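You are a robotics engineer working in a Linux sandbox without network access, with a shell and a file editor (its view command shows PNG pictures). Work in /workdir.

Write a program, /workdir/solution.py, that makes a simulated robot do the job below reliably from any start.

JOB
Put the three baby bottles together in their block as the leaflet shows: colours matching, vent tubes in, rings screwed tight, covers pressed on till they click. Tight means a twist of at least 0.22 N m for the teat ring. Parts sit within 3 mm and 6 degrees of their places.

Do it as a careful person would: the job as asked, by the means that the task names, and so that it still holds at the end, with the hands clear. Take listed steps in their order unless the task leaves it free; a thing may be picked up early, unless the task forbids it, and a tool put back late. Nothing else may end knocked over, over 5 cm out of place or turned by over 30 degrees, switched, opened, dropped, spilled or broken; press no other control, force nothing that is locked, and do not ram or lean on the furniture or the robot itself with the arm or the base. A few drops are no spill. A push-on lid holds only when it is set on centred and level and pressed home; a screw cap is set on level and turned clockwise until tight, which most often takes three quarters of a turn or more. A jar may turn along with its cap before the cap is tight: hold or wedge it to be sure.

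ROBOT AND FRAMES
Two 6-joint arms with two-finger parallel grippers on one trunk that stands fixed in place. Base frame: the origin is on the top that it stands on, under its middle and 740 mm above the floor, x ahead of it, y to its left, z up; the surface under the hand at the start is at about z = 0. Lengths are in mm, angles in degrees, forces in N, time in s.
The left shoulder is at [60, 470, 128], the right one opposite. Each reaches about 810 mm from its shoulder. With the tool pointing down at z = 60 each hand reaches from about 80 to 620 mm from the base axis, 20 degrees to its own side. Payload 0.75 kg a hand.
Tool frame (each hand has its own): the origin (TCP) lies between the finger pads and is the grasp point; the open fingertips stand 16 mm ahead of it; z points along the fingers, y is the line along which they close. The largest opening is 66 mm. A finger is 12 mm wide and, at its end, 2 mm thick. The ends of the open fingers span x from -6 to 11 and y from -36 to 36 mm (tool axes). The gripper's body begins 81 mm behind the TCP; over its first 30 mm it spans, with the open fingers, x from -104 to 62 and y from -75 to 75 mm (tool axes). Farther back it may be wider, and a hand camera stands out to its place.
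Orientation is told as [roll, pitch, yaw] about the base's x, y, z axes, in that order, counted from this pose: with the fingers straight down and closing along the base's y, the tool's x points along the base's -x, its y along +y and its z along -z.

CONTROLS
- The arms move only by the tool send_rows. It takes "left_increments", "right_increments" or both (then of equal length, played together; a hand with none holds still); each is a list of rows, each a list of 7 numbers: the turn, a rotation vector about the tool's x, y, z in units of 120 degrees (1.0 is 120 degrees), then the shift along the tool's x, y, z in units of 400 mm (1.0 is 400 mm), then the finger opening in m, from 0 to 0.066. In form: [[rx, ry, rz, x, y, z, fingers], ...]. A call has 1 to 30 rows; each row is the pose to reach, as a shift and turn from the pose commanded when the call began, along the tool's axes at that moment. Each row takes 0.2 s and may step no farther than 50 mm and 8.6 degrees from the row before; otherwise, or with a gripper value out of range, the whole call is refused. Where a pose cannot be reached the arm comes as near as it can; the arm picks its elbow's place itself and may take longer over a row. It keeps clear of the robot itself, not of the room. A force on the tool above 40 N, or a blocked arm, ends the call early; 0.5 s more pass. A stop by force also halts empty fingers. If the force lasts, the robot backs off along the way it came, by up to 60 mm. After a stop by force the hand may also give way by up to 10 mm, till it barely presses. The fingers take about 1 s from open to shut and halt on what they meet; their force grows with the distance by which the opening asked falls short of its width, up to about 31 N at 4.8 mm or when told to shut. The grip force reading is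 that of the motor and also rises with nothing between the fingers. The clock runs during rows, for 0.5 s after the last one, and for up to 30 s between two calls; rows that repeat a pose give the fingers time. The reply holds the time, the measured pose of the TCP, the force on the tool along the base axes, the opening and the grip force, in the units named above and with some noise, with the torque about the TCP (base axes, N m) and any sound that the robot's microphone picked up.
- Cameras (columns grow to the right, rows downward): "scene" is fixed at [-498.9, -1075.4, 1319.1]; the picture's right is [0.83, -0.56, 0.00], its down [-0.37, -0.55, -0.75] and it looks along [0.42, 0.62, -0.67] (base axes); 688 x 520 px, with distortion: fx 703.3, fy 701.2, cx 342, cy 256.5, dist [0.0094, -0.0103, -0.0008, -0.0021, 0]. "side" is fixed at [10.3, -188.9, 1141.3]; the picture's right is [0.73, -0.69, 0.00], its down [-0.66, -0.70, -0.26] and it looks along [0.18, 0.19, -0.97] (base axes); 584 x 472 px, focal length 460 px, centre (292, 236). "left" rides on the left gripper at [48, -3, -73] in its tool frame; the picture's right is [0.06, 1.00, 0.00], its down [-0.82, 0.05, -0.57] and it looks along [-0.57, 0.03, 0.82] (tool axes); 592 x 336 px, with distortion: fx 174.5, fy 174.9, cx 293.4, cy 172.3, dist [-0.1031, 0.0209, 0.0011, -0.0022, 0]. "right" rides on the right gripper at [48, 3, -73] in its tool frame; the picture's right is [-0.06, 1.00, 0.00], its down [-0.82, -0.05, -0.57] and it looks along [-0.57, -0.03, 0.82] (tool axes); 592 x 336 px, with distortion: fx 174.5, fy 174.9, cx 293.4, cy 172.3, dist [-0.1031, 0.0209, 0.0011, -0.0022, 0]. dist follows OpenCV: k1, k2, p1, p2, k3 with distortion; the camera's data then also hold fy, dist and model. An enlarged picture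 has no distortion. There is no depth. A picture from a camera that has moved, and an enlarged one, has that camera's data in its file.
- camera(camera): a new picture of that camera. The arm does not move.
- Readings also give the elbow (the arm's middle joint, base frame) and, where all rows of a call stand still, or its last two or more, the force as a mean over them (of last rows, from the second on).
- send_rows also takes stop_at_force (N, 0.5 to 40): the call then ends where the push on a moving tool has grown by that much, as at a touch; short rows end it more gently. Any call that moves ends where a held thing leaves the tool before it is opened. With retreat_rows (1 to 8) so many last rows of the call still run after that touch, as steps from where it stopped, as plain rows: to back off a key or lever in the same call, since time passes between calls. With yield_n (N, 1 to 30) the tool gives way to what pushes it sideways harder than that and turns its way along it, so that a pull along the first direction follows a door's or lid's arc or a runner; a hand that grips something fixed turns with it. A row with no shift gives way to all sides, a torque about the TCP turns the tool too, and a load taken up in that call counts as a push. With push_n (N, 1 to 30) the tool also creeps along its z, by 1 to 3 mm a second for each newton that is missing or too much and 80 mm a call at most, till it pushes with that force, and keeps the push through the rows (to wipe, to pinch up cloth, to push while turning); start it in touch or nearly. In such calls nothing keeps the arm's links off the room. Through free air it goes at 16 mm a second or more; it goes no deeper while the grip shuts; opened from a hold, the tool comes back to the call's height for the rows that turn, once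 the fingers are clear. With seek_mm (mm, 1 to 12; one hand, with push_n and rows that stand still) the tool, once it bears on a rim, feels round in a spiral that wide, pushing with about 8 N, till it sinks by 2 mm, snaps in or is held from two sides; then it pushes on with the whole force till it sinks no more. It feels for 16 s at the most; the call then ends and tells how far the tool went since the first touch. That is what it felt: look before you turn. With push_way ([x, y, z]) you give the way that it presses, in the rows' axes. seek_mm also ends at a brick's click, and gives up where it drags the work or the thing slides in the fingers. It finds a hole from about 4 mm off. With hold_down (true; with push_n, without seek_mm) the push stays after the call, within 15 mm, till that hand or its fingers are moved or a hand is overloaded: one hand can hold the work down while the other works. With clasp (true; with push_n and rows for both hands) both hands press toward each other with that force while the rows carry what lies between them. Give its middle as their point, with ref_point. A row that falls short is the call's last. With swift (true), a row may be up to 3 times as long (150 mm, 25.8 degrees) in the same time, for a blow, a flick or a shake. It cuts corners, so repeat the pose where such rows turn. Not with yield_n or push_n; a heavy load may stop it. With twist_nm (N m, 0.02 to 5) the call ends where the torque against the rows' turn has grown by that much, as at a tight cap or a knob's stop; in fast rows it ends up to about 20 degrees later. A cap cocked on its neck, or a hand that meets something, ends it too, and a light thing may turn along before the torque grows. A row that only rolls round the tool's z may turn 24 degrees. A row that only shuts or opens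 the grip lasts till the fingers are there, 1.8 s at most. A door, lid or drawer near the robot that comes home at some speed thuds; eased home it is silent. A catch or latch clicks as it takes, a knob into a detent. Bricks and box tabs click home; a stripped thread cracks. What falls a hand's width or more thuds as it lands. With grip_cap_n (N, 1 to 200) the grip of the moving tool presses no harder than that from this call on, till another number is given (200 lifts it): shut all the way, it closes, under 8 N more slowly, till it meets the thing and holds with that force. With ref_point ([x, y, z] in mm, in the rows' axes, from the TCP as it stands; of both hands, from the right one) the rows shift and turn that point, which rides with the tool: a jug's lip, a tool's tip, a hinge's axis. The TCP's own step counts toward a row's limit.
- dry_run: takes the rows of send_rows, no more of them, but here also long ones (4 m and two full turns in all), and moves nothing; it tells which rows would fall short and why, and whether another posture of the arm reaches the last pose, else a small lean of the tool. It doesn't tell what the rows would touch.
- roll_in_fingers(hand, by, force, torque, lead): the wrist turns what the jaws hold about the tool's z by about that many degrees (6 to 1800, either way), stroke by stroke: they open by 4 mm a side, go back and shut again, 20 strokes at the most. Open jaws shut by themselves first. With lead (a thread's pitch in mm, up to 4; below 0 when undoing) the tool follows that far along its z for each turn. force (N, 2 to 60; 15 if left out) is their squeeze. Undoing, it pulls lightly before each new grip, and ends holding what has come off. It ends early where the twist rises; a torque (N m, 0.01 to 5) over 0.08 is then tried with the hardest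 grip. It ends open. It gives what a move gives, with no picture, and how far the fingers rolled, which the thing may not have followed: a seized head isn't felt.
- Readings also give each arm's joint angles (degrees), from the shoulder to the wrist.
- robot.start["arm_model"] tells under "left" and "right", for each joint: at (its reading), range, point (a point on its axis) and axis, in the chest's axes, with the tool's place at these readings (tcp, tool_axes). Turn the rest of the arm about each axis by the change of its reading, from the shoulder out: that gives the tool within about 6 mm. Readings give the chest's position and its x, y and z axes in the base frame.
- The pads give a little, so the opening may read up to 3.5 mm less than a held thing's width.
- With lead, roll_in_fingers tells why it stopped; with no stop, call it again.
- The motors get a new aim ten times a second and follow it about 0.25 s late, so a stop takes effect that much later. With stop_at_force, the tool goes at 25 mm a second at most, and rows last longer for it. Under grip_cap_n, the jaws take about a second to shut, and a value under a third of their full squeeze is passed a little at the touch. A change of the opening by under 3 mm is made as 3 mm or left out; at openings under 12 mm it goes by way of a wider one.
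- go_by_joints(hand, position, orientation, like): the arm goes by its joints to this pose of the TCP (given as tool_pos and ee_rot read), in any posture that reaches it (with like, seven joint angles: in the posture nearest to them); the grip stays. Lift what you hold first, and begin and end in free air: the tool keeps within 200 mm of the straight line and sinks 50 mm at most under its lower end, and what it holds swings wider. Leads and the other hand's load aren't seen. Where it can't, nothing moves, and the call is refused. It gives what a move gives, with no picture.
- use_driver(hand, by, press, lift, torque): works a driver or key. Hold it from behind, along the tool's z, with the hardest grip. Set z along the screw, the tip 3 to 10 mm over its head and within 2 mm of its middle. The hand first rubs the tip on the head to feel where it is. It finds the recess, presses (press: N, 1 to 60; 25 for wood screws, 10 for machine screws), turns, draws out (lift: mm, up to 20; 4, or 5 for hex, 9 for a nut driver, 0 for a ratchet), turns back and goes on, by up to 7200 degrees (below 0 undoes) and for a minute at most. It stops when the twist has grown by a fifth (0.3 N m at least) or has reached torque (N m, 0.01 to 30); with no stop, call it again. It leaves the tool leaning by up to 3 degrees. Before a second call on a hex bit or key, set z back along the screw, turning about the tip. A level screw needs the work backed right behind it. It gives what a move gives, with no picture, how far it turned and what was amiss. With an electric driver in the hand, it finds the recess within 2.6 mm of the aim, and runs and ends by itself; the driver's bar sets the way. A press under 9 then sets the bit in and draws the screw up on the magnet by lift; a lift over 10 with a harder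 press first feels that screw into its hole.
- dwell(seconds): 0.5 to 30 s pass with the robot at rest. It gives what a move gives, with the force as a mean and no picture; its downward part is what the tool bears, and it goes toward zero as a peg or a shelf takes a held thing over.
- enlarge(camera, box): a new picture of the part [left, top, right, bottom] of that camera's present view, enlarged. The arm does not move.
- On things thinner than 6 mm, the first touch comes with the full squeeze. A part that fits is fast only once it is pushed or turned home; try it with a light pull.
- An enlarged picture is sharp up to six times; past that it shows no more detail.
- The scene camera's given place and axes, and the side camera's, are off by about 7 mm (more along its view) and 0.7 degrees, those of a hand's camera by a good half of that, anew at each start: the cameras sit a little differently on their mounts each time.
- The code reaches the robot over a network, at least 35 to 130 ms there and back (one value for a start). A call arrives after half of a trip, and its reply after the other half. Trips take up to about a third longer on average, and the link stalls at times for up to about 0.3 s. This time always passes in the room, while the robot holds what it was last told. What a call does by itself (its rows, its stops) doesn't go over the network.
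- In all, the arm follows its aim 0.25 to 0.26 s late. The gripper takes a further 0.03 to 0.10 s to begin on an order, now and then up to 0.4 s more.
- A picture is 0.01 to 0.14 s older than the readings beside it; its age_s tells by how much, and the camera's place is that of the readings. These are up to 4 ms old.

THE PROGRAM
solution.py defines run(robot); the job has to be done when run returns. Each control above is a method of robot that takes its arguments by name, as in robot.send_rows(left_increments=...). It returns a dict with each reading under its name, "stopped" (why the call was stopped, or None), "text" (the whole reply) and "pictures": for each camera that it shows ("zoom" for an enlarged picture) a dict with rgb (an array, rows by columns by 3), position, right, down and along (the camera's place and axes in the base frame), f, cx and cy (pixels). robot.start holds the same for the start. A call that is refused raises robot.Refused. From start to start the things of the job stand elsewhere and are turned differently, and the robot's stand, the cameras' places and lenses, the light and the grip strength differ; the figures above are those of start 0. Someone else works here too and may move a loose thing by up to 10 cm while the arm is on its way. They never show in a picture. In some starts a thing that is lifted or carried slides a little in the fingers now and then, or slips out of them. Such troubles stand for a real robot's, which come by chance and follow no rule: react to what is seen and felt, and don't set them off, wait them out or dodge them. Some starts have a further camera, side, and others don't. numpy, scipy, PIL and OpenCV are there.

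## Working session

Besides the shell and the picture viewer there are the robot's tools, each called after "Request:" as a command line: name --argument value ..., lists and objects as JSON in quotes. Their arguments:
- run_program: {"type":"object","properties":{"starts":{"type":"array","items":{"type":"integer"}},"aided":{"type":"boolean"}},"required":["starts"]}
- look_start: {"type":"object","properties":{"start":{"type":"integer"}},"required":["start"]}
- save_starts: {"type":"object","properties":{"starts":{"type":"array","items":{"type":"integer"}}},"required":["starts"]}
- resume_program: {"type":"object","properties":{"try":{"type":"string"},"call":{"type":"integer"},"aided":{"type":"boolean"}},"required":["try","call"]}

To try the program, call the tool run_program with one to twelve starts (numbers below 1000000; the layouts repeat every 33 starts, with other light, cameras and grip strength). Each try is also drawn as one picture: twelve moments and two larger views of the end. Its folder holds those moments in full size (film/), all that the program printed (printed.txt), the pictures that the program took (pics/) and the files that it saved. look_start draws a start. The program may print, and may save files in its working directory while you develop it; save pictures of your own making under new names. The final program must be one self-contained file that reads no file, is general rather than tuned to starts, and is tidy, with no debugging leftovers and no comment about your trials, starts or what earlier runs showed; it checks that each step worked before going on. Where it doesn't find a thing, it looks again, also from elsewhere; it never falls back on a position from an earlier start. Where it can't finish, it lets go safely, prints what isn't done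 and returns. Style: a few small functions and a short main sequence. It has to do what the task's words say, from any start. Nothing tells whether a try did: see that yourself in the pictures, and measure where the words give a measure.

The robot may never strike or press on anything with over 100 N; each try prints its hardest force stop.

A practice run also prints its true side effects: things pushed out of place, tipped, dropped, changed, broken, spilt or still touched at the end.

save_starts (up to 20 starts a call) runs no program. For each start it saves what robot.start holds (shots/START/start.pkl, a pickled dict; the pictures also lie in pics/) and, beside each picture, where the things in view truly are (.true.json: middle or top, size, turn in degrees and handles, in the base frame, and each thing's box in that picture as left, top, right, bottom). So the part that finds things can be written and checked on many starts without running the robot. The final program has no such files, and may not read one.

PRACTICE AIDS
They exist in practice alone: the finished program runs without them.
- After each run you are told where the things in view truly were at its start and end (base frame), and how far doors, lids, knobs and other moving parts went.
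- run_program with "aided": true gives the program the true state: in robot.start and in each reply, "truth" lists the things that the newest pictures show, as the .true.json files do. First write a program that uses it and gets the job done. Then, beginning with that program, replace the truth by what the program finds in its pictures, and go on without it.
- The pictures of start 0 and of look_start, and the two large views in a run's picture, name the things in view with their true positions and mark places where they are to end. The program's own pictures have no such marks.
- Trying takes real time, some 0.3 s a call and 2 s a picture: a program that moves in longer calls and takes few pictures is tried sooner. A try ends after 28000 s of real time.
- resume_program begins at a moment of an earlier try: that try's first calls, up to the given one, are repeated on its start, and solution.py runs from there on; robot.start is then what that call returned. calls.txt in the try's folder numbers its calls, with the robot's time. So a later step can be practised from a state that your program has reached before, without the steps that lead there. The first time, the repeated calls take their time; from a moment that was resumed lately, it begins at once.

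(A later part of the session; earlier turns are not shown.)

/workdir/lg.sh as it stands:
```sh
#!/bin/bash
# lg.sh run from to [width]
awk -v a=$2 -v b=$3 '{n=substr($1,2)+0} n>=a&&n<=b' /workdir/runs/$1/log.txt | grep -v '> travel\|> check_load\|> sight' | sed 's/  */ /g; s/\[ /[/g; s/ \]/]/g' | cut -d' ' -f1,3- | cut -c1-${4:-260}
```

```bash
cd /workdir; ./lg.sh 030_start49 280 392 200
```

```text
#280 . r15 p[234.9 17.5 137.4] F[3 10 6] Tz0.00 gap47.2 
#280 at [1.9 0.4 5.] aim 1.2
#281 look r block 0.85 v0.2 s0.4 [236. 12.2 0.] e[2 1 0] t0/0; -bottleO 0.00 v0.1 s0.0 [-0.7 -0.3 8.1] ax[-0. 0.] e[2 1 0] t0/0; ringO 0.80 v0.8 s0.3 [3. -0.2 20.9] ax[-3.1 0.1] e[2 0 -1] t2/1; -tube0
#282 . r16 p[235.8 18. 137.8] F[1 2 1] Tz-0.04 gap47.2 
#282 at [2.8 0.9 5.5] aim 1.2
#283 look r block 0.82 v0.2 s0.2 [235.9 12.3 0.] e[2 1 0] t0/0; -bottleO 0.00 v0.1 s0.0 [-0.7 -0.3 8.1] ax[-0. 0.] e[2 1 0] t0/0; ringO 0.83 v0.8 s0.4 [2.9 -0.1 20.8] ax[-2.8 0.] e[3 1 -1] t2/1; -tube
#284 . r16 p[235.7 19.1 137.8] F[1 -1 1] Tz0.05 gap47.2 
#284 at [2.7 2. 5.5] aim 1.2
#285 look r block 0.80 v0.2 s0.2 [235.9 12.3 0.] e[2 1 0] t0/0; -bottleO 0.00 v0.0 s0.0 [-0.7 -0.3 8.1] ax[-0. 0.] e[2 2 0] t0/1; ringO 0.85 v0.8 s0.7 [3.1 -0.1 20.5] ax[-2.4 0.] e[3 -1 -1] t1/1; -tub
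#286 . r16 p[234.5 20. 137.7] F[-2 -7 -2] Tz0.03 gap47.2 
#286 at [1.5 2.7 5.4] aim 1.2
#287 look r block 0.87 v0.2 s0.3 [236. 12.3 0.1] e[2 1 0] t0/0; -bottleO 0.00 v0.0 s0.0 [-0.7 -0.3 8.1] ax[-0. 0.] e[2 1 0] t0/0; ringO 0.82 v0.8 s0.5 [3. -0.1 20.6] ax[-2.8 0.] e[2 1 -1] t2/1; -tube0
#288 . r16 p[232.6 20.8 137.7] F[2 6 3] Tz0.03 gap47.2 
#288 at [-0.5 3.7 5.4] aim 1.2
#289 look r block 0.92 v0.2 s0.5 [236. 12.3 0.1] e[2 1 0] t0/0; -bottleO 0.00 v0.0 s0.0 [-0.7 -0.3 8.1] ax[-0. 0.] e[2 1 0] t0/0; ringO 0.83 v0.8 s0.4 [3.2 -0.1 20.5] ax[-2.9 -0.] e[2 0 0] t2/1; -tube
#290 . r16 p[230.9 18.8 137.6] F[0 0 1] Tz0.01 gap47.2 
#290 at [-2.2 1.7 5.3] aim 1.2
#291 look r block 0.88 v0.2 s0.3 [235.9 12.3 0.1] e[2 1 0] t0/0; -bottleO 0.00 v0.1 s0.0 [-0.7 -0.3 8.1] ax[-0. 0.] e[1 1 0] t0/0; ringO 0.80 v0.8 s0.3 [3.3 -0.2 20.4] ax[-2.7 0.1] e[2 0 0] t1/1; -tub
#292 . r16 p[230.7 17.7 137.7] F[0 2 1] Tz-0.04 gap47.2 
#292 at [-2.4 0.6 5.4] aim 1.2
#293 look r block 0.84 v0.2 s0.1 [235.8 12.3 0.1] e[2 1 0] t0/0; -bottleO 0.00 v0.1 s0.0 [-0.7 -0.3 8.1] ax[-0. 0.] e[1 1 0] t0/0; ringO 0.81 v0.8 s0.2 [3.3 -0.2 20.4] ax[-2.7 0.2] e[2 0 0] t1/1; -tub
#294 . r16 p[232.1 15.5 134.8] F[0 0 -2] Tz0.00 gap47.2 
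#294 at [-1. -1.8 2.5] aim 1.2
#295 . r16 p[232.7 14.1 134.3] F[0 0 0] Tz0.03 gap47.2 
#295 at [1.1 -0.5 2.] aim -1.5
#296 look r block 0.89 v0.2 s0.4 [235.8 12.3 0.1] e[2 1 0] t0/0; -bottleO 0.00 v0.1 s0.0 [-0.8 -0.3 8.1] ax[-0. 0.] e[2 3 -3] t0/1; ringO 0.80 v0.8 s0.5 [3. -0.2 20.7] ax[-2.5 0.2] e[2 0 -1] t2/1; -tu
#296 LOWER ringO [] True
#296 > let_go right bottleO
#297 . r1 p[232.8 14.1 134.3] F[1 0 0] Tz0.00 gap63.4 
#298 . r12 p[231.5 12.9 195.] F[-1 -3 -1] Tz0.01 gap63.4 
#299 look r block 0.79 v0.4 s0.9 [235.8 12.3 0.1] e[2 1 0] t0/0; -bottleO 0.00 v0.1 s0.0 [-0.6 -0.2 8.1] ax[-0. 0.] e[2 3 0] t0/0; ringO 0.67 v1.0 s1.1 [-0.9 3.4 107.9] ax[-0. -0.] e[2 -1 3] t0/0; -tu
#299 > reach_for right ringO [235. 9.8 144.1]t0 58
#300 . r30 p[236.3 6.8 205.2] F[5 15 5] Tz-0.08 gap58.3 
#301 . r7 p[234.8 9.7 202.] F[2 5 2] Tz0.09 gap58.3 
#302 look r block 0.65 v0.4 s1.2 [235.8 11.8 0.1] e[2 1 0] t0/0; -bottleO 0.00 v0.0 s0.0 [-0.4 -0.3 8.1] ax[-0. 0.] e[2 2 0] t0/0; ringO 0.65 v1.0 s1.6 [-0.5 1.7 105.5] ax[-0. -0.] e[2 0 0] t0/0; -tub
#303 . r11 p[229.5 10.3 164.2] F[1 2 -1] Tz-0.03 gap58.3 
#304 look r block 0.65 v0.3 s2.0 [235.8 11.6 0.1] e[2 1 0] t0/0; -bottleO 0.00 v0.0 s0.0 [-0.5 -0.3 8.1] ax[-0. 0.1] e[2 2 0] t0/0; ringO 0.75 v1.0 s1.0 [-0.4 1.4 105.5] ax[-0. -0.] e[2 0 0] t0/0; -tu
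#305 . r11 p[232.5 9.5 140.6] F[2 6 -1] Tz-0.05 gap58.3 
#305 home [-3. 0.7 22.] -> [-0.1 -0.2 -1.6]
#305 > stroke right [0.5 0. 30.4]t0 False
#306 . r1 p[232.4 9.6 140.6] F[1 4 -1] Tz-0.05 gap42.1 {'grip_cap_n': 200} 
#307 . r3 p[232.6 9.3 140.3] F[0 2 14] Tz-0.05 gap42.1 
#308 . r30 p[233.7 9.8 138.5] F[1 1 12] Tz0.09 gap42.1 
#309 . r18 p[232.9 8.8 137.2] F[-1 -4 9] Tz0.16 gap42.1 
#310 . r3 p[233.1 9.1 137.2] F[3 8 1] Tz-0.06 gap42.1 
#311 . r1 p[233.2 9.5 137.3] F[3 5 1] Tz0.02 gap58.0 
#312 . r30 p[233.5 11.1 141.1] F[2 5 2] Tz-0.08 gap58.0 
#313 . r30 p[231.9 8.5 139.9] F[0 2 0] Tz-0.07 gap58.0 
#314 . r1 p[232.8 9.7 139.9] F[0 0 0] Tz0.00 gap58.0 
#314 home [0.3 -0.2 2.1] -> [0.3 -0.2 2.1]
#314 < False
#314 > stroke right [0.5 0. 30.4]t0 False
#315 . r1 p[232.3 9.7 140.4] F[0 0 0] Tz-0.05 gap41.8 {'grip_cap_n': 200} 
#316 . r3 p[232.4 9.2 139.6] F[0 4 14] Tz-0.03 gap41.8 
#317 . r30 p[233.8 10.2 137.7] F[3 5 16] Tz0.14 gap41.8 
#318 . r15 p[234. 8.7 137.7] F[0 -3 12] Tz0.28 gap41.8 
#319 . r3 p[233.8 7.8 137.8] F[-2 -7 0] Tz-0.03 gap41.8 
#320 . r1 p[233.9 7.7 137.9] F[1 0 1] Tz-0.01 gap57.6 
#321 . r30 p[233.5 9.3 140.1] F[0 -1 0] Tz-0.10 gap57.6 
#322 . r28 p[232.5 8.7 136.9] F[-1 -2 -2] Tz0.02 gap57.6 
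#322 home [0.2 -1.1 -1.5] -> [0.2 -1.1 -1.5]
#322 < False
#322 > stroke right [0.5 0. 30.4]t0 60 True
#323 . r1 p[232. 9.5 137.1] F[1 4 0] Tz0.01 gap41.4 {'grip_cap_n': 200} 
#324 . r3 p[232. 9.7 136.7] F[2 4 30] Tz-0.02 gap41.4 
#325 . r30 p[230.7 10.6 136.8] F[-1 -1 0] Tz-0.16 gap41.4 {'twist_nm': 0.25} stopped in row 28 (right hand): the torque grew by the amount asked; the commanded pose is now the measured one
#326 . r3 p[230.7 10.5 136.8] F[0 0 0] Tz-0.09 gap41.4 
#327 . r1 p[230.4 10.2 137.] F[-2 -6 -1] Tz-0.10 gap58.3 
#328 . r18 p[231.6 9.3 133.4] F[1 4 0] Tz-0.01 gap58.3 
#329 . r10 p[233. 9.6 136.3] F[2 6 1] Tz0.05 gap58.3 
#329 home [-0.5 -0.3 -4.1] -> [1. 0.1 -1.2]
#329 < True
#329 > stroke right [0.5 0. 30.4]t0 60 True
#330 . r1 p[233. 9.1 136.5] F[1 2 -1] Tz0.01 gap42.1 {'grip_cap_n': 200} 
#331 . r3 p[232. 9.1 133.9] F[1 4 28] Tz-0.01 gap42.5 
#332 . r30 p[231.4 9.5 133.8] F[-2 -4 1] Tz-0.13 gap42.1 {'twist_nm': 0.25} stopped in row 26 (right hand): the torque grew by the amount asked; the commanded pose is now the measured one
#333 . r3 p[231.4 9.4 133.9] F[-2 -4 -1] Tz-0.11 gap42.1 
#334 . r1 p[231. 9.1 134.] F[-2 -4 -2] Tz-0.03 gap58.0 
#335 . r18 p[232.8 8. 131.5] F[0 0 -1] Tz-0.03 gap58.0 
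#336 . r10 p[232.6 9.6 133.7] F[0 -2 -2] Tz-0.02 gap58.0 
#336 home [-0.2 -1.1 -3.] -> [-0.4 0.5 -0.8]
#336 < True
#336 > let_go right
#337 . r1 p[232.1 10.1 133.9] F[0 2 -1] Tz-0.05 gap65.9 
#338 . r12 p[232.6 10.4 191.6] F[2 8 2] Tz-0.05 gap65.9 
#339 look r block 0.66 v0.3 s1.2 [235.8 11.6 0.1] e[2 1 0] t0/0; -bottleO 0.00 v0.0 s0.0 [-0.2 -0.2 8.1] ax[-0. 0.1] e[3 3 0] t0/0; ringO 0.65 v1.0 s0.9 [-0.7 0.7 104.1] ax[-0.5 -0.1] e[3 2 4] t1/0; -
#339 !! TROUBLE a ring is not tight
#339 > recover 
#340 . r3 p[232.6 10.3 191.7] F[2 8 0] Tz-0.05 gap65.9 
#340 > let_go right
#341 . r1 p[232.6 10.3 191.8] F[2 8 1] Tz-0.03 gap65.9 
#341 !! TROUBLE a pose is out of reach
#341 > fit_next ring
#341 > install ringO bottleO
#341 > reach_for right ringO [235.8 10.4 142.7]t0 58
#342 . r12 p[232.4 10.5 206.] F[2 6 2] Tz-0.05 gap58.0 
#343 look r block 0.61 v0.4 s1.0 [235.9 11.7 0.1] e[2 1 0] t0/0; -bottleO 0.00 v0.0 s0.0 [-0.2 -0.2 8.1] ax[-0. 0.1] e[3 3 0] t0/0; ringO 0.64 v1.0 s0.4 [-0.8 0.8 104.4] ax[-0.5 -0.1] e[3 2 4] t1/0; -
#344 . r11 p[234. 11.2 161.6] F[2 6 1] Tz-0.05 gap58.0 
#345 look r block 0.66 v0.3 s1.3 [235.9 11.6 0.1] e[2 1 0] t0/0; -bottleO 0.00 v0.1 s0.0 [-0.2 -0.2 8.1] ax[-0. 0.1] e[3 3 0] t0/0; ringO 0.67 v1.0 s0.8 [-0.8 0.9 103.3] ax[-0.3 -0.2] e[3 2 3] t0/0; -
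#346 . r10 p[233. 10.6 141.1] F[1 2 0] Tz-0.01 gap58.0 
#346 home [1. 0.7 21.6] -> [-0. 0.2 1.1]
#346 > stroke right [0.5 0. 30.4]t0 60 True
#347 . r1 p[233.5 10.2 141.4] F[1 1 2] Tz0.00 gap29.9 {'grip_cap_n': 200} 
#348 . r1 p[232.3 9.6 141.8] F[-2 -5 -2] Tz-0.01 gap58.0 
#349 . r10 p[232.1 8.8 142.3] F[0 -1 0] Tz0.04 gap58.0 
#350 . r1 p[232.3 9. 143.6] F[-2 -10 0] Tz-0.08 gap28.1 {'grip_cap_n': 200} 
#351 . r1 p[232. 8.7 143.6] F[-1 -2 0] Tz-0.02 gap58.0 
#352 . r10 p[231.9 8.2 140.7] F[-2 -4 -1] Tz-0.03 gap58.0 
#353 . r1 p[231.9 8.8 140.6] F[2 4 0] Tz-0.06 gap29.5 {'grip_cap_n': 200} 
#354 . r1 p[231.8 8.6 140.7] F[0 0 -1] Tz0.07 gap57.6 
#355 . r10 p[231.6 9.4 138.2] F[0 -3 -2] Tz0.01 gap57.6 
#355 !! TROUBLE the fingers missed a ring
#355 > recover 
#356 . r3 p[231.7 9.4 138.4] F[0 -2 -1] Tz-0.02 gap57.6 
#356 > let_go right
#357 . r1 p[232. 9.7 138.4] F[1 4 1] Tz0.01 gap65.9 
#358 . r12 p[230.8 10.1 193.5] F[2 6 1] Tz-0.03 gap65.9 
#358 > fit_next ring
#358 > install ringO bottleO
#358 > reach_for right ringO [235.9 10.1 141.8]t0 58
#359 . r12 p[233.3 10.3 205.2] F[2 7 3] Tz0.03 gap57.6 
#360 look r block 0.59 v0.4 s0.6 [235.8 11.6 0.1] e[2 1 0] t0/0; -bottleO 0.00 v0.0 s0.0 [-0.2 -0.2 8.1] ax[-0. 0.1] e[3 1 0] t0/0; ringO 0.55 v1.0 s0.7 [-0.6 0.7 103.5] ax[-0.3 -0.3] e[3 0 3] t0/0; -
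#361 . r11 p[233. 10.8 163.] F[0 0 -1] Tz-0.05 gap57.6 
#362 look r block 0.70 v0.3 s1.6 [235.8 11.6 0.1] e[2 1 0] t0/0; -bottleO 0.00 v0.1 s0.0 [-0.4 -0.2 8.1] ax[-0. 0.1] e[3 1 0] t0/0; ringO 0.70 v1.0 s0.6 [-0.4 0.6 103.1] ax[-0.3 -0.2] e[3 0 3] t0/0; -
#363 . r11 p[232.9 9.7 139.5] F[-1 -4 -4] Tz0.00 gap57.6 
#363 home [0.5 -0.5 23.5] -> [0.2 -1.5 -0.]
#363 > stroke right [0.5 0. 30.4]t0 60 True
#364 . r1 p[232.6 11.3 141.2] F[0 0 0] Tz0.01 gap29.5 {'grip_cap_n': 200} 
#365 . r1 p[232.8 11.2 141.3] F[0 -1 0] Tz-0.02 gap58.3 
#366 . r10 p[233.1 12.7 139.] F[3 6 0] Tz0.05 gap58.3 
#367 . r1 p[233.2 11.7 140.5] F[2 2 0] Tz0.11 gap29.9 {'grip_cap_n': 200} 
#368 . r1 p[233.3 11.6 140.6] F[0 1 0] Tz0.07 gap58.0 
#369 . r10 p[232.2 10.4 135.2] F[-1 -3 -2] Tz-0.03 gap58.0 
#370 . r1 p[232.3 10.8 138.1] F[-2 -7 0] Tz-0.03 gap41.4 {'grip_cap_n': 200} 
#371 . r3 p[232.9 10.8 136.7] F[-2 -6 24] Tz-0.06 gap41.4 
#372 . r30 p[231.9 10.8 136.7] F[-3 -6 0] Tz-0.09 gap41.4 {'twist_nm': 0.25} stopped in row 4 (right hand): the torque grew by the amount asked; the commanded pose is now the measured one
#373 . r3 p[231.8 10.6 136.8] F[-3 -6 0] Tz-0.08 gap41.4 
#374 . r1 p[231.5 10.2 137.] F[-2 -7 -2] Tz-0.02 gap58.3 
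#375 . r11 p[232.7 11.5 134.3] F[1 4 0] Tz-0.02 gap58.3 
#375 home [0.3 0.8 -3.2] -> [0.3 0.8 -3.2]
#375 < True
#375 > stroke right [0.5 0. 30.4]t0 60 True
#376 . r1 p[232.9 11.1 134.5] F[-1 -2 1] Tz-0.03 gap42.1 {'grip_cap_n': 200} 
#377 . r3 p[233.7 10.7 133.5] F[3 10 34] Tz-0.13 gap42.1 
#378 . r30 p[232.5 10.7 133.7] F[-2 -4 0] Tz-0.11 gap42.1 {'twist_nm': 0.25} stopped in row 4 (right hand): the torque grew by the amount asked; the commanded pose is now the measured one
#379 . r3 p[232.4 10.5 133.8] F[-1 -5 0] Tz-0.14 gap42.1 
#380 . r1 p[232.1 10.1 133.9] F[-2 -4 -2] Tz-0.04 gap58.0 
#381 . r11 p[233.6 11.8 132.2] F[3 8 1] Tz0.03 gap58.0 
#381 home [0.7 0.7 -2.2] -> [0.7 0.7 -2.2]
#381 < True
#381 > let_go right
#382 . r1 p[233.7 12.2 132.1] F[0 0 0] Tz0.00 gap65.9 
#383 . r12 p[232.4 11.9 190.3] F[-2 -7 -4] Tz-0.03 gap65.9 
#384 look r block 0.67 v0.3 s1.2 [235.8 11.5 0.1] e[2 0 0] t0/0; -bottleO 0.00 v0.1 s0.0 [-0.4 -0.3 8.1] ax[-0. 0.1] e[3 2 0] t0/0; ringO 0.63 v1.0 s0.5 [-0. 0.2 103.6] ax[0.2 0.] e[2 1 3] t0/0; -tube
#384 !! TROUBLE a ring is not tight
#384 > recover 
#385 . r3 p[232.4 11.9 190.7] F[-2 -7 -4] Tz-0.02 gap65.9 
#385 > let_go right
#386 . r1 p[232.5 11.9 191.] F[-2 -7 -4] Tz-0.04 gap65.9 
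#386 !! TROUBLE a pose is out of reach
#386 > fit_next ring
#386 > install ringO bottleO
#386 > reach_for right ringO [235.3 11. 142.1]t0 58
#387 . r20 p[233.4 11.5 200.1] F[3 7 3] Tz0.00 gap58.0 
#388 look r block 0.63 v0.3 s1.0 [235.9 11.5 0.] e[2 0 0] t0/0; -bottleO 0.00 v0.0 s0.0 [-0.4 -0.3 8.1] ax[-0. 0.1] e[3 2 0] t0/0; ringO 0.56 v1.0 s0.7 [0. 0.1 104.3] ax[0.1 -0.1] e[3 2 4] t0/0; -tube
#389 . r11 p[231.4 10.3 163.1] F[-3 -6 -4] Tz-0.02 gap58.0 
#390 look r block 0.69 v0.3 s1.9 [235.9 11.4 0.] e[2 0 0] t0/0; -bottleO 0.00 v0.1 s0.0 [-0.5 -0.3 8.1] ax[-0. 0.1] e[3 2 0] t0/0; ringO 0.75 v1.0 s0.6 [0. 0.2 103.7] ax[-0.1 0.] e[3 1 3] t0/0; -tube0
#391 . r11 p[232.9 10.9 141.7] F[0 -1 0] Tz-0.03 gap58.0 
#391 home [-1.2 -0.6 23.4] -> [0.2 0. 1.9]
#391 > stroke right [0.5 0. 30.4]t0 60 True
#392 . r1 p[232.6 11.9 141.5] F[-2 -2 0] Tz-0.11 gap30.2 {'grip_cap_n': 200} 
```

```bash
cd /workdir; export OMP_NUM_THREADS=1 OPENBLAS_NUM_THREADS=1; cat dev/t32.py; cd dev; python3 t32.py 030_start49 bottle 116 200 2>&1 | cut -c1-170 | head -60
```

```text
"""true offsets during lowering"""
import pickle,sys,re,numpy as np
np.set_printoptions(precision=1,suppress=True)
run,kind=sys.argv[1:3]; lo,hi=(int(x) for x in sys.argv[3:5]) if len(sys.argv)>3 else (0,1e9)
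s,rec,ev=pickle.load(open('/workdir/runs/%s/rec.pkl'%run,'rb')); rows=[]
for l in open('/workdir/runs/%s/log.txt'%run):
    m=re.match(r'#(\d+) \S+\s+(at|LOWER) (.*)',l)
    if not m or not lo<=int(m[1])<=hi: continue
    n=int(m[1])
    if m[2]=='at':
        nm,k,r=rec[n-1]; side='left' if 'left_increments' in k else 'right'; T=r.get('truth') or []; p=np.array(r[side+'_tool_pos'])
        near={u['name']:u for u in sorted(T,key=lambda u:-np.hypot(*(np.array(u['centre'])-p)[:2])) if np.hypot(*(np.array(u['centre'])-p)[:2])<(150 if 'block' in u['name'] else 40)}
        c=lambda nm:np.array(near[nm]['centre']) if nm in near else np.full(3,np.nan)
        if kind=='bottle' and 'bottle block' in near:
            a=np.radians(near['bottle block']['yaw']); d=c('vented bottle')-c('bottle block'); u=np.array([np.cos(a),np.sin(a),0]); d=d-u*95*np.round(d@u/95)-(0,0,49); x='b%s t%s'%(d,near.get('vented bottle',{}).get('tilt'))
        elif kind=='ring': x='r%s t%s tube%s bt%s'%(c('teat ring')-c('vented bottle')-(0,0,76),near.get('teat ring',{}).get('tilt'),(c('vent tube')-c('vented bottle'))[:2],near.get('vented bottle',{}).get('tilt'))
        elif kind=='cover': x='c%s t%s'%(c('teat cover')-c('teat ring')-(0,0,10),near.get('teat cover',{}).get('tilt'))
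        elif kind=='tube': x='t%s t%s'%(c('vent tube')-c('vented bottle')-(0,0,28),near.get('vent tube',{}).get('tilt'))
        else: x=''
        rows.append('#%d %s est%s F%s %s'%(n,'STIR' if len(k[side+'_increments'])==30 else '',m[3],np.round(r[side+'_wrist_force']).astype(int),x))
    else:
        if m[3].startswith(kind): print(re.sub(r' +',' ',' | '.join(rows)).replace('[ ','[').replace('. ',' ').replace('.]',']'))
        rows=[]
#124 est[1.9 -3.1 23.2] aim 18.5 F[0 1 -2] b[0.5 -2.4 24 ] t1 | #126 est[2.3 -1.3 24.3] aim 18.5 F[-1 4 -1] b[1.5 -1.4 21 ] t2 | #128 est[0 -1.6 22.5] aim 18.5 F[3 -9 2] 
```

```bash
cd /workdir; ./lg.sh 030_start49 116 190 200 | grep '^#[0-9]* \. \| at '; grep -n "=== step\|TROUBLE" runs/030_start49/log.txt | cut -c1-90
```

```text
#117 . l28 p[249.1 -73.7 167.8] F[0 3 -3] Tz0.03 gap34.6 
#119 . l12 p[208.8 -115.4 173.3] F[-2 10 -4] Tz-0.04 gap34.6 
#121 . l12 p[251.6 -75.1 174.7] F[0 2 -3] Tz-0.03 gap34.6 
#122 . l10 p[252.5 -75.5 154.4] F[2 -6 -1] Tz-0.01 gap34.6 
#124 . l18 p[253.9 -76.2 150.6] F[0 1 -2] Tz-0.02 gap34.6 
#124 at [1.9 -3.1 23.2] aim 18.5
#126 . l16 p[254.5 -74.8 151.9] F[-1 4 -1] Tz0.00 gap34.2 
#126 at [2.3 -1.3 24.3] aim 18.5
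#128 . l17 p[252.6 -74.7 150.2] F[3 -9 2] Tz0.09 gap34.2 
#128 at [0. -1.6 22.5] aim 18.5
#130 . l16 p[253.3 -74.2 149.9] F[4 -10 2] Tz-0.04 gap34.2 
#130 at [0.8 -1. 22.2] aim 18.5
#132 . l16 p[252.2 -75.3 151.3] F[2 -7 1] Tz-0.02 gap34.2 
#132 at [-0.1 -2.5 23.6] aim 18.5
#134 . l16 p[252.4 -76.5 154.2] F[2 -6 2] Tz-0.04 gap34.2 
#134 at [0.3 -3.9 26.5] aim 18.5
#136 . l17 p[254.2 -76.1 152.4] F[0 0 0] Tz0.00 gap34.2 
#136 at [2. -3. 24.6] aim 18.5
#138 . l17 p[254.3 -74.9 151.3] F[-1 0 -1] Tz0.06 gap34.2 
#138 at [1.5 -1.7 23.5] aim 18.5
#140 . l16 p[254. -73.3 150.6] F[0 1 0] Tz-0.01 gap34.2 
#140 at [1.6 0.1 22.8] aim 18.5
#142 . l16 p[253.7 -72. 150.5] F[1 -2 -1] Tz-0.05 gap34.2 
#142 at [1.4 1.4 22.8] aim 18.5
#144 . l16 p[252.2 -71.9 149.1] F[1 0 -2] Tz-0.03 gap34.2 
#144 at [-0. 1.7 21.4] aim 18.5
#146 . l15 p[251.5 -73.5 151.] F[2 0 -1] Tz-0.02 gap34.2 
#146 at [-0.6 -0.2 23.3] aim 18.5
#148 . l16 p[250.8 -76. 151.7] F[2 -4 1] Tz-0.02 gap34.2 
#148 at [-1.7 -2.8 23.9] aim 18.5
#150 . l16 p[251.2 -76.8 152.] F[-3 6 -2] Tz-0.04 gap34.2 
#150 at [-0.8 -3.7 24.2] aim 18.5
#152 . l17 p[253.2 -77.7 152.6] F[0 -3 1] Tz0.04 gap34.2 
#152 at [1.2 -4.6 24.8] aim 18.5
#154 . l17 p[255.2 -76.3 152.3] F[-2 5 -1] Tz0.02 gap34.2 
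#154 at [3.2 -3.1 24.5] aim 18.5
#156 . l3 p[255.4 -76.6 152.7] F[1 -2 -2] Tz0.02 gap34.2 
#157 . l11 p[254.3 -74.9 183.2] F[-1 1 -2] Tz0.01 gap34.2 
#158 . l12 p[254.5 -74.8 184.7] F[0 0 -3] Tz-0.01 gap34.2 
#160 . l12 p[297.3 -34.2 182.3] F[6 -11 1] Tz-0.03 gap34.2 
#162 . l12 p[252.7 -72.9 185.5] F[1 -1 -1] Tz-0.06 gap34.2 
#163 . l11 p[252.7 -76.6 158.6] F[3 -6 0] Tz-0.08 gap34.2 
#165 . l10 p[253.3 -76.9 158.4] F[3 -10 1] Tz-0.06 gap34.2 
#166 . l10 p[252. -75.8 160.] F[2 -7 1] Tz-0.01 gap34.2 
#167 . l18 p[251.3 -74. 153.7] F[-3 10 -4] Tz0.02 gap34.2 
#167 at [-1.8 1.3 21.8] aim 18.5
#169 . l16 p[253. -76.6 155.3] F[2 -7 2] Tz0.06 gap34.2 
#169 at [0.4 -2.3 23.3] aim 18.5
#171 . l16 p[252.4 -74.9 153.2] F[2 -3 1] Tz0.04 gap34.2 
#171 at [-0.3 -0.4 21.2] aim 18.5
#173 . l15 p[252.9 -74.8 156.1] F[3 -4 2] Tz-0.04 gap34.2 
#173 at [0.6 -0.9 24.2] aim 18.5
#175 . l17 p[251.9 -74.5 150.5] F[0 0 -2] Tz-0.03 gap34.2 
#175 at [-0.9 1.1 18.4] aim 18.5
#176 . l16 p[252.1 -75.5 148.8] F[1 -4 1] Tz-0.05 gap34.2 
#176 at [1.1 -0.7 16.8] aim 13.5
#178 . l16 p[252.4 -75. 145.1] F[3 -8 0] Tz-0.05 gap34.2 
#178 at [1. 0.4 13.] aim 13.5
#179 . l20 p[252.5 -75.7 133.3] F[1 -5 1] Tz-0.05 gap34.2 
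#179 at [-0.5 -0.2 1.2] aim -1.5
#181 . l1 p[252.6 -75.9 133.4] F[3 -5 1] Tz-0.04 gap50.0 
#182 . l12 p[243.4 -54.2 189.7] F[-3 6 -3] Tz-0.01 gap50.0 
#184 . l26 p[192.7 383.4 152.8] F[1 -1 0] Tz-0.04 gap27.4 
#186 . l11 p[187.3 387.8 114.5] F[0 0 -2] Tz-0.04 gap27.4 
#188 . l10 p[184.1 390.8 94.3] F[-2 0 0] Tz0.02 gap27.4 
#189 . l1 p[183.9 390.4 94.3] F[0 2 0] Tz-0.04 gap13.0 {'grip_cap_n': 18} 
#190 . l12 p[182.7 389.3 149.5] F[-1 1 0] Tz0.02 gap13.0 
1:#0 0s === step 0 bottle real 0
143:#81 159s === step 1 bottle real 175
198:#108 215s === step 2 bottle real 250
294:#155 311s       !! TROUBLE a bottle does not go onto its seat
350:#183 370s === step 3 tube real 486
388:#201 405s === step 4 tube real 535
427:#220 444s === step 5 tube real 581
469:#242 492s === step 6 ring real 643
643:#339 730s   !! TROUBLE a ring is not tight
648:#341 732s     !! TROUBLE a pose is out of reach
671:#355 757s     !! TROUBLE the fingers missed a ring
718:#384 807s   !! TROUBLE a ring is not tight
723:#386 810s     !! TROUBLE a pose is out of reach
763:#410 852s === step 7 ring real 1251
875:#477 1022s === step 8 ring real 1539
1091:#587 1264s       !! TROUBLE a ring does not go onto its seat
1177:#630 1353s       !! TROUBLE a ring does not go onto its seat
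1289:#696 1512s === step 9 cover real 2668
1355:#730 1584s === step 10 cover real 2766
1419:#764 1656s === step 11 cover real 2865
```

```bash
cd /workdir; export OMP_NUM_THREADS=1 OPENBLAS_NUM_THREADS=1; cd dev; python3 t32.py 030_start49 bottle 0 200 2>&1 | tr '|' '\n'; for r in 030_start33 030_start34; do echo $r; python3 t32.py $r bottle 2>&1 | tr '|' '\n'; done
```

```text
#75 est[0.4 0.7 17.7] aim 18.5 F[2 -1 -2] b[-0.5 1.4 15 ] t1 
 #76 est[1 -0.1 13.7] aim 13.5 F[2 -4 -1] b[0.5 0.4 11 ] t1 
 #77 est[0.6 -0.6 2.5] aim -1.5 F[0 4 0] b[-0.5 -0.6 0 ] t1
#98 est[1.5 -1.1 21 ] aim 18.5 F[1 -4 0] b[1 0 20] t1 
 #100 est[1.4 -0.6 21 ] aim 18.5 F[-1 0 0] b[1 0 20] t0 
 #102 est[0.4 1.1 19.4] aim 18.5 F[0 -1 -2] b[0 1 19] t0 
 #103 est[-1.2 -0.4 15.1] aim 13.5 F[0 0 0] b[-1 1 15] t0 
 #104 est[-0.9 -0.4 0.6] aim -1.5 F[0 -2 -2] b[0 1 0] t1
#124 est[1.9 -3.1 23.2] aim 18.5 F[0 1 -2] b[0.5 -2.4 24 ] t1 
 #126 est[2.3 -1.3 24.3] aim 18.5 F[-1 4 -1] b[1.5 -1.4 21 ] t2 
 #128 est[0 -1.6 22.5] aim 18.5 F[3 -9 2] b[-0.5 -1.4 19 ] t2 
 #130 est[0.8 -1 22.2] aim 18.5 F[4 -10 2] b[0.5 -0.4 19 ] t2 
 #132 est[-0.1 -2.5 23.6] aim 18.5 F[2 -7 1] b[-0.5 -1.4 20 ] t2 
 #134 est[0.3 -3.9 26.5] aim 18.5 F[2 -6 2] b[-0.5 -3.4 23 ] t2 
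 #136 est[2 -3 24.6] aim 18.5 F[0 0 0] b[1.5 -2.4 21 ] t2 
 #138 est[1.5 -1.7 23.5] aim 18.5 F[-1 0 -1] b[1.5 -1.4 20 ] t2 
 #140 est[1.6 0.1 22.8] aim 18.5 F[0 1 0] b[0.5 0.6 20 ] t2 
 #142 est[1.4 1.4 22.8] aim 18.5 F[1 -2 -1] b[0.5 1.6 20 ] t2 
 #144 est[-0 1.7 21.4] aim 18.5 F[1 0 -2] b[-0.5 2.6 18 ] t2 
 #146 est[-0.6 -0.2 23.3] aim 18.5 F[2 0 -1] b[-1.5 0.6 20 ] t2 
 #148 est[-1.7 -2.8 23.9] aim 18.5 F[2 -4 1] b[-2.5 -2.4 21 ] t2 
 #150 est[-0.8 -3.7 24.2] aim 18.5 F[-3 6 -2] b[-1.5 -3.4 21 ] t2 
 #152 est[1.2 -4.6 24.8] aim 18.5 F[0 -3 1] b[0.5 -3.4 21 ] t2 
 #154 est[3.2 -3.1 24.5] aim 18.5 F[-2 5 -1] b[2.5 -2.4 21 ] t2 
 #167 est[-1.8 1.3 21.8] aim 18.5 F[-3 10 -4] b[-2.5 1.6 22 ] t0 
 #169 est[0.4 -2.3 23.3] aim 18.5 F[2 -7 2] b[-0.5 -1.4 24 ] t1 
 #171 est[-0.3 -0.4 21.2] aim 18.5 F[2 -3 1] b[-0.5 0.6 22 ] t1 
 #173 est[0.6 -0.9 24.2] aim 18.5 F[3 -4 2] b[-0.5 -0.4 24 ] t1 
 #175 est[-0.9 1.1 18.4] aim 18.5 F[0 0 -2] b[-1.5 0.6 19 ] t1 
 #176 est[1.1 -0.7 16.8] aim 13.5 F[1 -4 1] b[-0.5 -0.4 17 ] t1 
 #178 est[1 0.4 13 ] aim 13.5 F[3 -8 0] b[-0.5 0.6 14 ] t1 
 #179 est[-0.5 -0.2 1.2] aim -1.5 F[1 -5 1] b[-0.5 -0.4 2 ] t1
030_start33
#73 est[0.8 1.4 18.4] aim 18.5 F[0 2 -3] b[1.6 0.8 18 ] t0 
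 #74 est[0.9 -0.3 14.8] aim 13.5 F[0 1 -2] b[1.6 -0.2 15 ] t1 
 #75 est[0.9 0.2 0.2] aim -1.5 F[1 0 -1] b[1.6 0.8 0 ] t0
#95 est[-0.5 0.7 17.4] aim 18.5 F[-1 2 -1] b[-0.6 0.2 17 ] t0 
 #96 est[-0.2 0.6 13.2] aim 13.5 F[0 0 -1] b[-0.6 0.2 13 ] t0 
 #97 est[0.9 -1.4 0.7] aim -1.5 F[1 -3 5] b[0.4 -0.8 0 ] t0
#118 est[-0.1 0.9 18.2] aim 18.5 F[0 1 -2] b[0 1 18] t0 
 #119 est[-1.3 1.3 13.4] aim 13.5 F[0 0 -2] b[-1 1 13] t0 
 #120 est[-1 0.1 0.6] aim -1.5 F[-2 3 2] b[-1 0 0] t1
030_start34
#66 est[0.3 -1.7 23.1] aim 18.5 F[3 -6 0] b[0 -1 24] t1 
 #68 est[-1 -0.3 23.3] aim 18.5 F[-4 10 -2] b[-1 0 24] t1 
 #70 est[-0.1 1.7 21.1] aim 18.5 F[-2 8 -3] b[0 1 21] t1 
 #72 est[0.8 1.2 20 ] aim 18.5 F[-2 3 -2] b[1 1 20] t1 
 #73 est[-0.2 -0.5 15.5] aim 13.5 F[1 -4 -1] b[-1 1 16] t1 
 #75 est[1.3 0.2 19.4] aim 13.5 F[1 -2 0] b[1 1 19] t2 
 #77 est[-0.4 3 15.3] aim 13.5 F[-2 6 -4] b[0 3 15] t2 
 #78 est[0.9 -2.3 5.4] aim -1.5 F[2 -6 2] b[1 1 6] t2 
 #80 est[-0.7 -0.4 1.1] aim -1.5 F[-1 3 -3] b[-1 2 1] t1
#102 est[0.5 -0 9.2] aim 18.5 F[4 -18 3] b[0.8 -1.4 8 ] t1 
 #103 est[0 2.1 3.2] aim 13.5 F[1 -4 -2] b[-0.2 0.6 2 ] t1 
 #104 est[0.2 -0.2 1.1] aim -1.5 F[3 -14 7] b[-0.2 -0.4 0 ] t0
#128 est[-0.9 0.2 16.5] aim 18.5 F[4 -10 1] b[-0.8 -1.6 16 ] t0 
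 #129 est[-1.4 1.6 12.9] aim 13.5 F[-3 8 -3] b[-1.8 0.4 12 ] t0 
 #130 est[-1.3 0.7 2.2] aim -1.5 F[3 -7 2] b[-0.8 -0.6 1 ] t1
```

```bash
cd /workdir; export OMP_NUM_THREADS=1 OPENBLAS_NUM_THREADS=1; cd dev; python3 t32.py 030_start49 ring 2>&1 | tr '|' '\n';  python3 t32.py 030_start33 ring 2>&1 | tr '|' '\n'; python3 t32.py 030_start49 cover 2>&1 | tr '|' '\n';  python3 t32.py 030_start33 cover 2>&1 | tr '|' '\n'
```

```text
#261 est[-0.1 0.3 8.5] aim 5.7 F[-1 -3 -2] r[-1 1 10] t1 tube[0 1] bt0 
 #263 est[1 0.5 7.6] aim 5.7 F[2 6 1] r[0 1 9] t1 tube[0 1] bt0 
 #265 est[0.5 3 8.4] aim 5.7 F[4 10 4] r[0 3 10] t1 tube[1 1] bt0 
 #267 est[-0.1 1.2 6.6] aim 5.7 F[1 3 -2] r[-1 2 8] t0 tube[0 3] bt0 
 #268 est[0.8 0.4 5.6] aim 1.2 F[-2 -5 -2] r[-1 2 7] t0 tube[0 2] bt0 
 #270 est[1.8 1.4 5.4] aim 1.2 F[2 7 4] r[0 5 7] t0 tube[0 4] bt0 
 #272 est[1.1 1.8 5.5] aim 1.2 F[-2 -6 -1] r[0 4 7] t0 tube[0 4] bt0 
 #274 est[0.4 2.2 5.9] aim 1.2 F[2 2 1] r[-1 4 7] t0 tube[-1 4] bt0 
 #276 est[-1.5 -0.6 5.9] aim 1.2 F[-4 -11 -2] r[-3 2 7] t1 tube[-2 2] bt0 
 #278 est[-0.4 -1.2 4.2] aim 1.2 F[-1 -4 -2] r[-2 1 6] t1 tube[-2 2] bt0 
 #280 est[1.9 0.4 5 ] aim 1.2 F[3 10 6] r[1 3 6] t1 tube[0 2] bt0 
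 #282 est[2.8 0.9 5.5] aim 1.2 F[1 2 1] r[1 3 6] t1 tube[1 3] bt0 
 #284 est[2.7 2 5.5] aim 1.2 F[1 -1 1] r[1 6 7] t1 tube[1 5] bt1 
 #286 est[1.5 2.7 5.4] aim 1.2 F[-2 -7 -2] r[0 6 6] t1 tube[0 5] bt0 
 #288 est[-0.5 3.7 5.4] aim 1.2 F[2 6 3] r[-2 6 6] t1 tube[-1 6] bt0 
 #290 est[-2.2 1.7 5.3] aim 1.2 F[0 0 1] r[-3 4 6] t1 tube[-4 4] bt0 
 #292 est[-2.4 0.6 5.4] aim 1.2 F[0 2 1] r[-3 3 6] t1 tube[-3 2] bt0 
 #294 est[-1 -1.8 2.5] aim 1.2 F[0 0 -2] r[-1 1 4] t1 tube[-1 1] bt0 
 #295 est[1.1 -0.5 2 ] aim -1.5 F[0 0 0] r[-1 1 0] t1 tube[0 1] bt1
#427 est[0.3 0.8 8.2] aim 5.7 F[-1 -1 0] r[1 -1 9] t1 tube[2 -2] bt0 
 #429 est[2.2 1.1 6.6] aim 5.7 F[2 4 1] r[3 -1 8] t1 tube[2 -1] bt0 
 #430 est[0.8 -0.7 2.3] aim 1.2 F[0 0 -1] r[0 -1 3] t1 tube[0 0] bt1 
 #431 est[0.4 -1.2 -0 ] aim -1.5 F[0 -1 -1] r[1 -1 0] t1 tube[0 -1] bt1
#495 est[0.3 -0.2 12 ] aim 5.7 F[-2 -10 -4] r[1 1 12] t0 tube[1 1] bt0 
 #497 est[1.4 -0.9 11.9] aim 5.7 F[-2 -8 -2] r[2 0 12] t0 tube[1 1] bt0 
 #499 est[0.3 1.6 12 ] aim 5.7 F[-2 -11 -4] r[1 2 12] t1 tube[2 1] bt0 
 #501 est[-0.3 0.9 10.8] aim 5.7 F[1 8 2] r[0 2 11] t0 tube[1 1] bt0 
 #503 est[-1.3 0.2 9.7] aim 5.7 F[2 8 2] r[-1 1 10] t0 tube[1 1] bt0 
 #505 est[-0.6 -3.1 6.5] aim 5.7 F[-1 -3 -1] r[0 -2 6] t0 tube[0 -1] bt0 
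 #506 est[-0.4 -0.3 4.6] aim 1.2 F[-1 -7 -2] r[-1 -1 4] t0 tube[0 -1] bt0 
 #508 est[3 -0.3 9.4] aim 1.2 F[-2 -7 -3] r[3 -1 9] t1 tube[2 -1] bt0 
 #510 est[1 2.1 9.3] aim 1.2 F[1 2 2] r[1 1 9] t1 tube[1 0] bt0 
 #512 est[-1 1.7 7.8] aim 1.2 F[-1 -1 -1] r[-1 1 7] t1 tube[-1 1] bt0 
 #514 est[-0.9 0.4 5.9] aim 1.2 F[2 4 0] r[-1 0 6] t0 tube[-1 1] bt0 
 #516 est[-0.3 -1.9 5.5] aim 1.2 F[0 -6 -4] r[-1 -1 5] t0 tube[-1 -1] bt1 
 #518 est[0.3 -1.5 5.3] aim 1.2 F[0 0 -1] r[0 -1 5] t0 tube[0 0] bt0 
 #520 est[1.9 0.3 9.8] aim 1.2 F[-2 -4 -1] r[2 1 10] t0 tube[0 0] bt0 
 #522 est[3.3 1.6 9.7] aim 1.2 F[-2 -12 -4] r[3 2 9] t1 tube[1 1] bt0 
 #524 est[1.5 4.4 9.8] aim 1.2 F[0 -3 1] r[2 5 9] t0 tube[1 1] bt0 
 #526 est[-0.8 2.2 10.1] aim 1.2 F[-1 -6 -1] r[-1 3 10] t0 tube[0 0] bt0 
 #528 est[-2.6 1.8 9.8] aim 1.2 F[0 1 1] r[-3 2 9] t1 tube[-1 -1] bt0 
 #530 est[-1 -0.9 3.2] aim 1.2 F[1 7 0] r[-1 0 3] t0 tube[-2 0] bt1 
 #531 est[0.5 1.1 2.8] aim -1.5 F[2 8 1] r[0 0 3] t0 tube[0 0] bt0
#556 est[-0.8 -1.9 17 ] aim 5.7 F[-4 7 20] r[-3 1 0] t2 tube[-1 1] bt2 
 #558 est[-0.4 -2.3 16.9] aim 5.7 F[-4 7 19] r[-2 2 0] t2 tube[-1 1] bt2 
 #560 est[-0.9 -0.8 16.5] aim 5.7 F[-4 7 16] r[-3 2 0] t2 tube[-1 2] bt2 
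 #562 est[-4.2 -3.4 10.9] aim 5.7 F[-1 -3 14] r[-3 -2 -1] t3 tube[-1 0] bt3 
 #564 est[-4.6 -4.5 10.4] aim 5.7 F[-2 -1 11] r[-3 -4 0] t4 tube[-1 -1] bt4 
 #566 est[-4.7 -5.7 10.2] aim 5.7 F[-3 0 12] r[-2 -4 0] t4 tube[0 -1] bt4 
 #568 est[-4.6 -7.2 9.7] aim 5.7 F[-4 0 11] r[-2 -6 -1] t5 tube[0 -2] bt5 
 #570 est[-4.5 -6.6 9.8] aim 5.7 F[-4 -2 11] r[-2 -5 -1] t4 tube[0 -1] bt4 
 #572 est[-4.1 -4.2 10.5] aim 5.7 F[-3 -5 12] r[-3 -4 0] t3 tube[-1 -1] bt3 
 #574 est[-4 -2.5 10.9] aim 5.7 F[-2 -3 14] r[-3 -2 -1] t3 tube[-1 -1] bt3 
 #576 est[-4.3 -1.5 10.8] aim 5.7 F[-3 1 12] r[-2 -2 0] t2 tube[0 -1] bt2 
 #578 est[-4.5 -2.7 10.8] aim 5.7 F[-2 0 14] r[-2 -3 -1] t3 tube[0 -1] bt3 
 #580 est[-4.9 -5.8 9.8] aim 5.7 F[-2 0 10] r[-3 -4 0] t4 tube[-1 -1] bt4 
 #582 est[-5 -6.3 9.8] aim 5.7 F[0 0 11] r[-3 -5 -1] t4 tube[-1 -1] bt5 
 #584 est[-4.9 -8.1 9.2] aim 5.7 F[-2 -2 11] r[-3 -6 0] t5 tube[0 -2] bt5 
 #586 est[-4.7 -8.2 9 ] aim 5.7 F[-2 -5 11] r[-3 -6 0] t5 tube[-1 -2] bt5 
 #599 est[-0.8 -6.1 13.6] aim 5.7 F[2 -5 13] r[1 -5 0] t4 tube[1 -1] bt4 
 #601 est[-0.7 -4.9 13.8] aim 5.7 F[1 -2 14] r[1 -5 0] t3 tube[1 -2] bt4 
 #603 est[-1 -4.1 13.2] aim 5.7 F[1 -4 14] r[1 -4 0] t3 tube[0 -1] bt3 
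 #605 est[-1.7 -4 13.1] aim 5.7 F[0 -3 12] r[1 -4 0] t3 tube[1 -1] bt3 
 #607 est[-2.1 -5.3 12.4] aim 5.7 F[1 -3 12] r[1 -5 0] t4 tube[1 -1] bt4 
 #609 est[-1.5 -6.3 11.8] aim 5.7 F[1 -6 13] r[1 -6 -1] t5 tube[1 -2] bt5 
 #611 est[-1.1 -6.2 11.6] aim 5.7 F[-1 0 9] r[1 -6 -1] t5 tube[0 -2] bt5 
 #613 est[-0.6 -5.4 11.1] aim 5.7 F[0 -5 11] r[2 -5 -1] t4 tube[1 -2] bt4 
 #615 est[-0.8 -3.8 11.7] aim 5.7 F[0 -4 11] r[1 -4 0] t3 tube[1 -1] bt3 
 #617 est[-1.2 -2.5 11.4] aim 5.7 F[2 -6 11] r[1 -4 -1] t3 tube[0 -1] bt3 
 #619 est[-1.8 -1.5 11.2] aim 5.7 F[1 -4 11] r[1 -3 0] t2 tube[1 -1] bt2 
 #621 est[-2.1 -2.1 10.8] aim 5.7 F[2 -2 11] r[1 -4 -1] t3 tube[1 -1] bt3 
 #623 est[-1.8 -5.7 9.4] aim 5.7 F[3 -4 9] r[1 -6 -1] t5 tube[1 -2] bt5 
 #625 est[-2 -5.8 8.9] aim 5.7 F[0 0 10] r[1 -6 -1] t5 tube[1 -2] bt5 
 #627 est[-1.6 -6.4 8.6] aim 5.7 F[-1 -1 8] r[2 -6 0] t5 tube[1 -2] bt5 
 #629 est[-0.7 -5.7 8.1] aim 5.7 F[0 -2 8] r[2 -6 0] t5 tube[1 -2] bt5 
 #643 est[1 -3.3 17.2] aim 5.7 F[0 0 18] r[-3 2 0] t2 tube[-1 1] bt2 
 #645 est[0.3 -2.8 11.7] aim 5.7 F[-1 1 12] r[-3 3 0] t3 tube[-2 2] bt3 
 #647 est[0.2 -1.5 11.6] aim 5.7 F[0 -3 12] r[-2 2 0] t3 tube[-1 1] bt3 
 #649 est[-1.2 0.5 11.2] aim 5.7 F[-3 5 11] r[-3 3 0] t3 tube[-2 1] bt3 
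 #651 est[-3.2 2.4 -2.7] aim 5.7 F[-1 1 -2] r[-1 1 0] t1 tube[-1 1] bt1 
 #652 est[-1.6 3.1 -7.6] aim 1.2 F[-1 0 -3] r[-1 1 0] t2 tube[-1 1] bt2 
 #653 est[-1.7 2.4 -9 ] aim -1.5 F[-1 1 0] r[-1 2 0] t2 tube[-1 1] bt2
#197 est[0.1 -0.9 7.8] aim 5.7 F[1 -4 2] r[0 -1 8] t1 tube[0 -1] bt0 
 #199 est[-0.1 2.1 5.6] aim 5.7 F[-1 4 -2] r[0 1 6] t1 tube[0 0] bt0 
 #200 est[-1.1 -0.1 1.5] aim 1.2 F[0 0 0] r[0 0 2] t1 tube[1 0] bt0 
 #201 est[-0.5 -0.4 -0.3] aim -1.5 F[0 0 -2] r[1 0 0] t0 tube[2 0] bt0
#270 est[-1.1 -1.2 5.2] aim 5.7 F[0 -4 1] r[-1 -1 7] t1 tube[0 -1] bt0 
 #271 est[-0.3 0.6 -0 ] aim 1.2 F[0 -3 -1] r[-1 0 2] t1 tube[1 0] bt1 
 #272 est[0.6 -0.1 -1.5] aim -1.5 F[1 -1 -1] r[0 0 0] t0 tube[-1 0] bt0
#371 est[0.4 0.7 -1.3] aim -2 F[0 1 -1] r[nan nan nan] t2 tube[nan nan] btNone
#394 est[-0.3 -0.6 5.5] aim 5.7 F[0 -3 1] r[2 -1 4] t0 tube[1 -1] bt1 
 #395 est[-0.2 -0.7 1.9] aim 1.2 F[1 -2 -2] r[2 -2 0] t2 tube[1 0] bt2 
 #396 est[-0.2 -1.3 1.6] aim -1.5 F[-2 3 2] r[2 -1 -1] t1 tube[1 1] bt1
#713 est[0.3 -0.4 3.2] aim 2 F[-1 -2 -1] c[0 -1 1] t3 
 #714 est[-0.1 1.7 1.8] aim -1 F[-2 -4 -1] c[0 0 0] t0
#747 est[0.1 -0.5 3.3] aim 2 F[-1 -3 -1] c[0 -1 2] t2 
 #748 est[0 0.2 1.8] aim -1 F[1 2 0] c[0 0 0] t1
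#782 est[-0.3 0.1 5.5] aim 2 F[0 -3 -1] c[-1 0 5] t0 
 #784 est[0.9 2.2 6.8] aim 2 F[0 0 -1] c[1 2 6] t0 
 #786 est[1.8 2 6.2] aim 2 F[0 0 0] c[1 2 6] t1 
 #788 est[0.2 2.8 7.7] aim 2 F[1 2 1] c[0 3 7] t1 
 #790 est[-0.4 1.6 4.8] aim 2 F[2 9 3] c[-1 1 5] t1 
 #791 est[2.1 1 3.1] aim -1 F[0 0 -1] c[0 1 3] t1
#462 est[-0.1 0.4 2.1] aim 2 F[0 0 1] c[0 0 1] t0 
 #463 est[1 -1.4 2 ] aim -1 F[1 -1 6] c[0 0 0] t0
#497 est[-0.1 -0.6 2.7] aim 2 F[0 4 0] c[0 1 1] t2 
 #498 est[1.3 0.2 2.6] aim -1 F[0 1 1] c[0 1 0] t1
#530 est[0.5 1.1 3.2] aim 2 F[2 11 3] c[1 1 1] t2 
 #531 est[0.6 0.7 2.1] aim -1 F[-1 -1 1] c[1 1 1] t2
```

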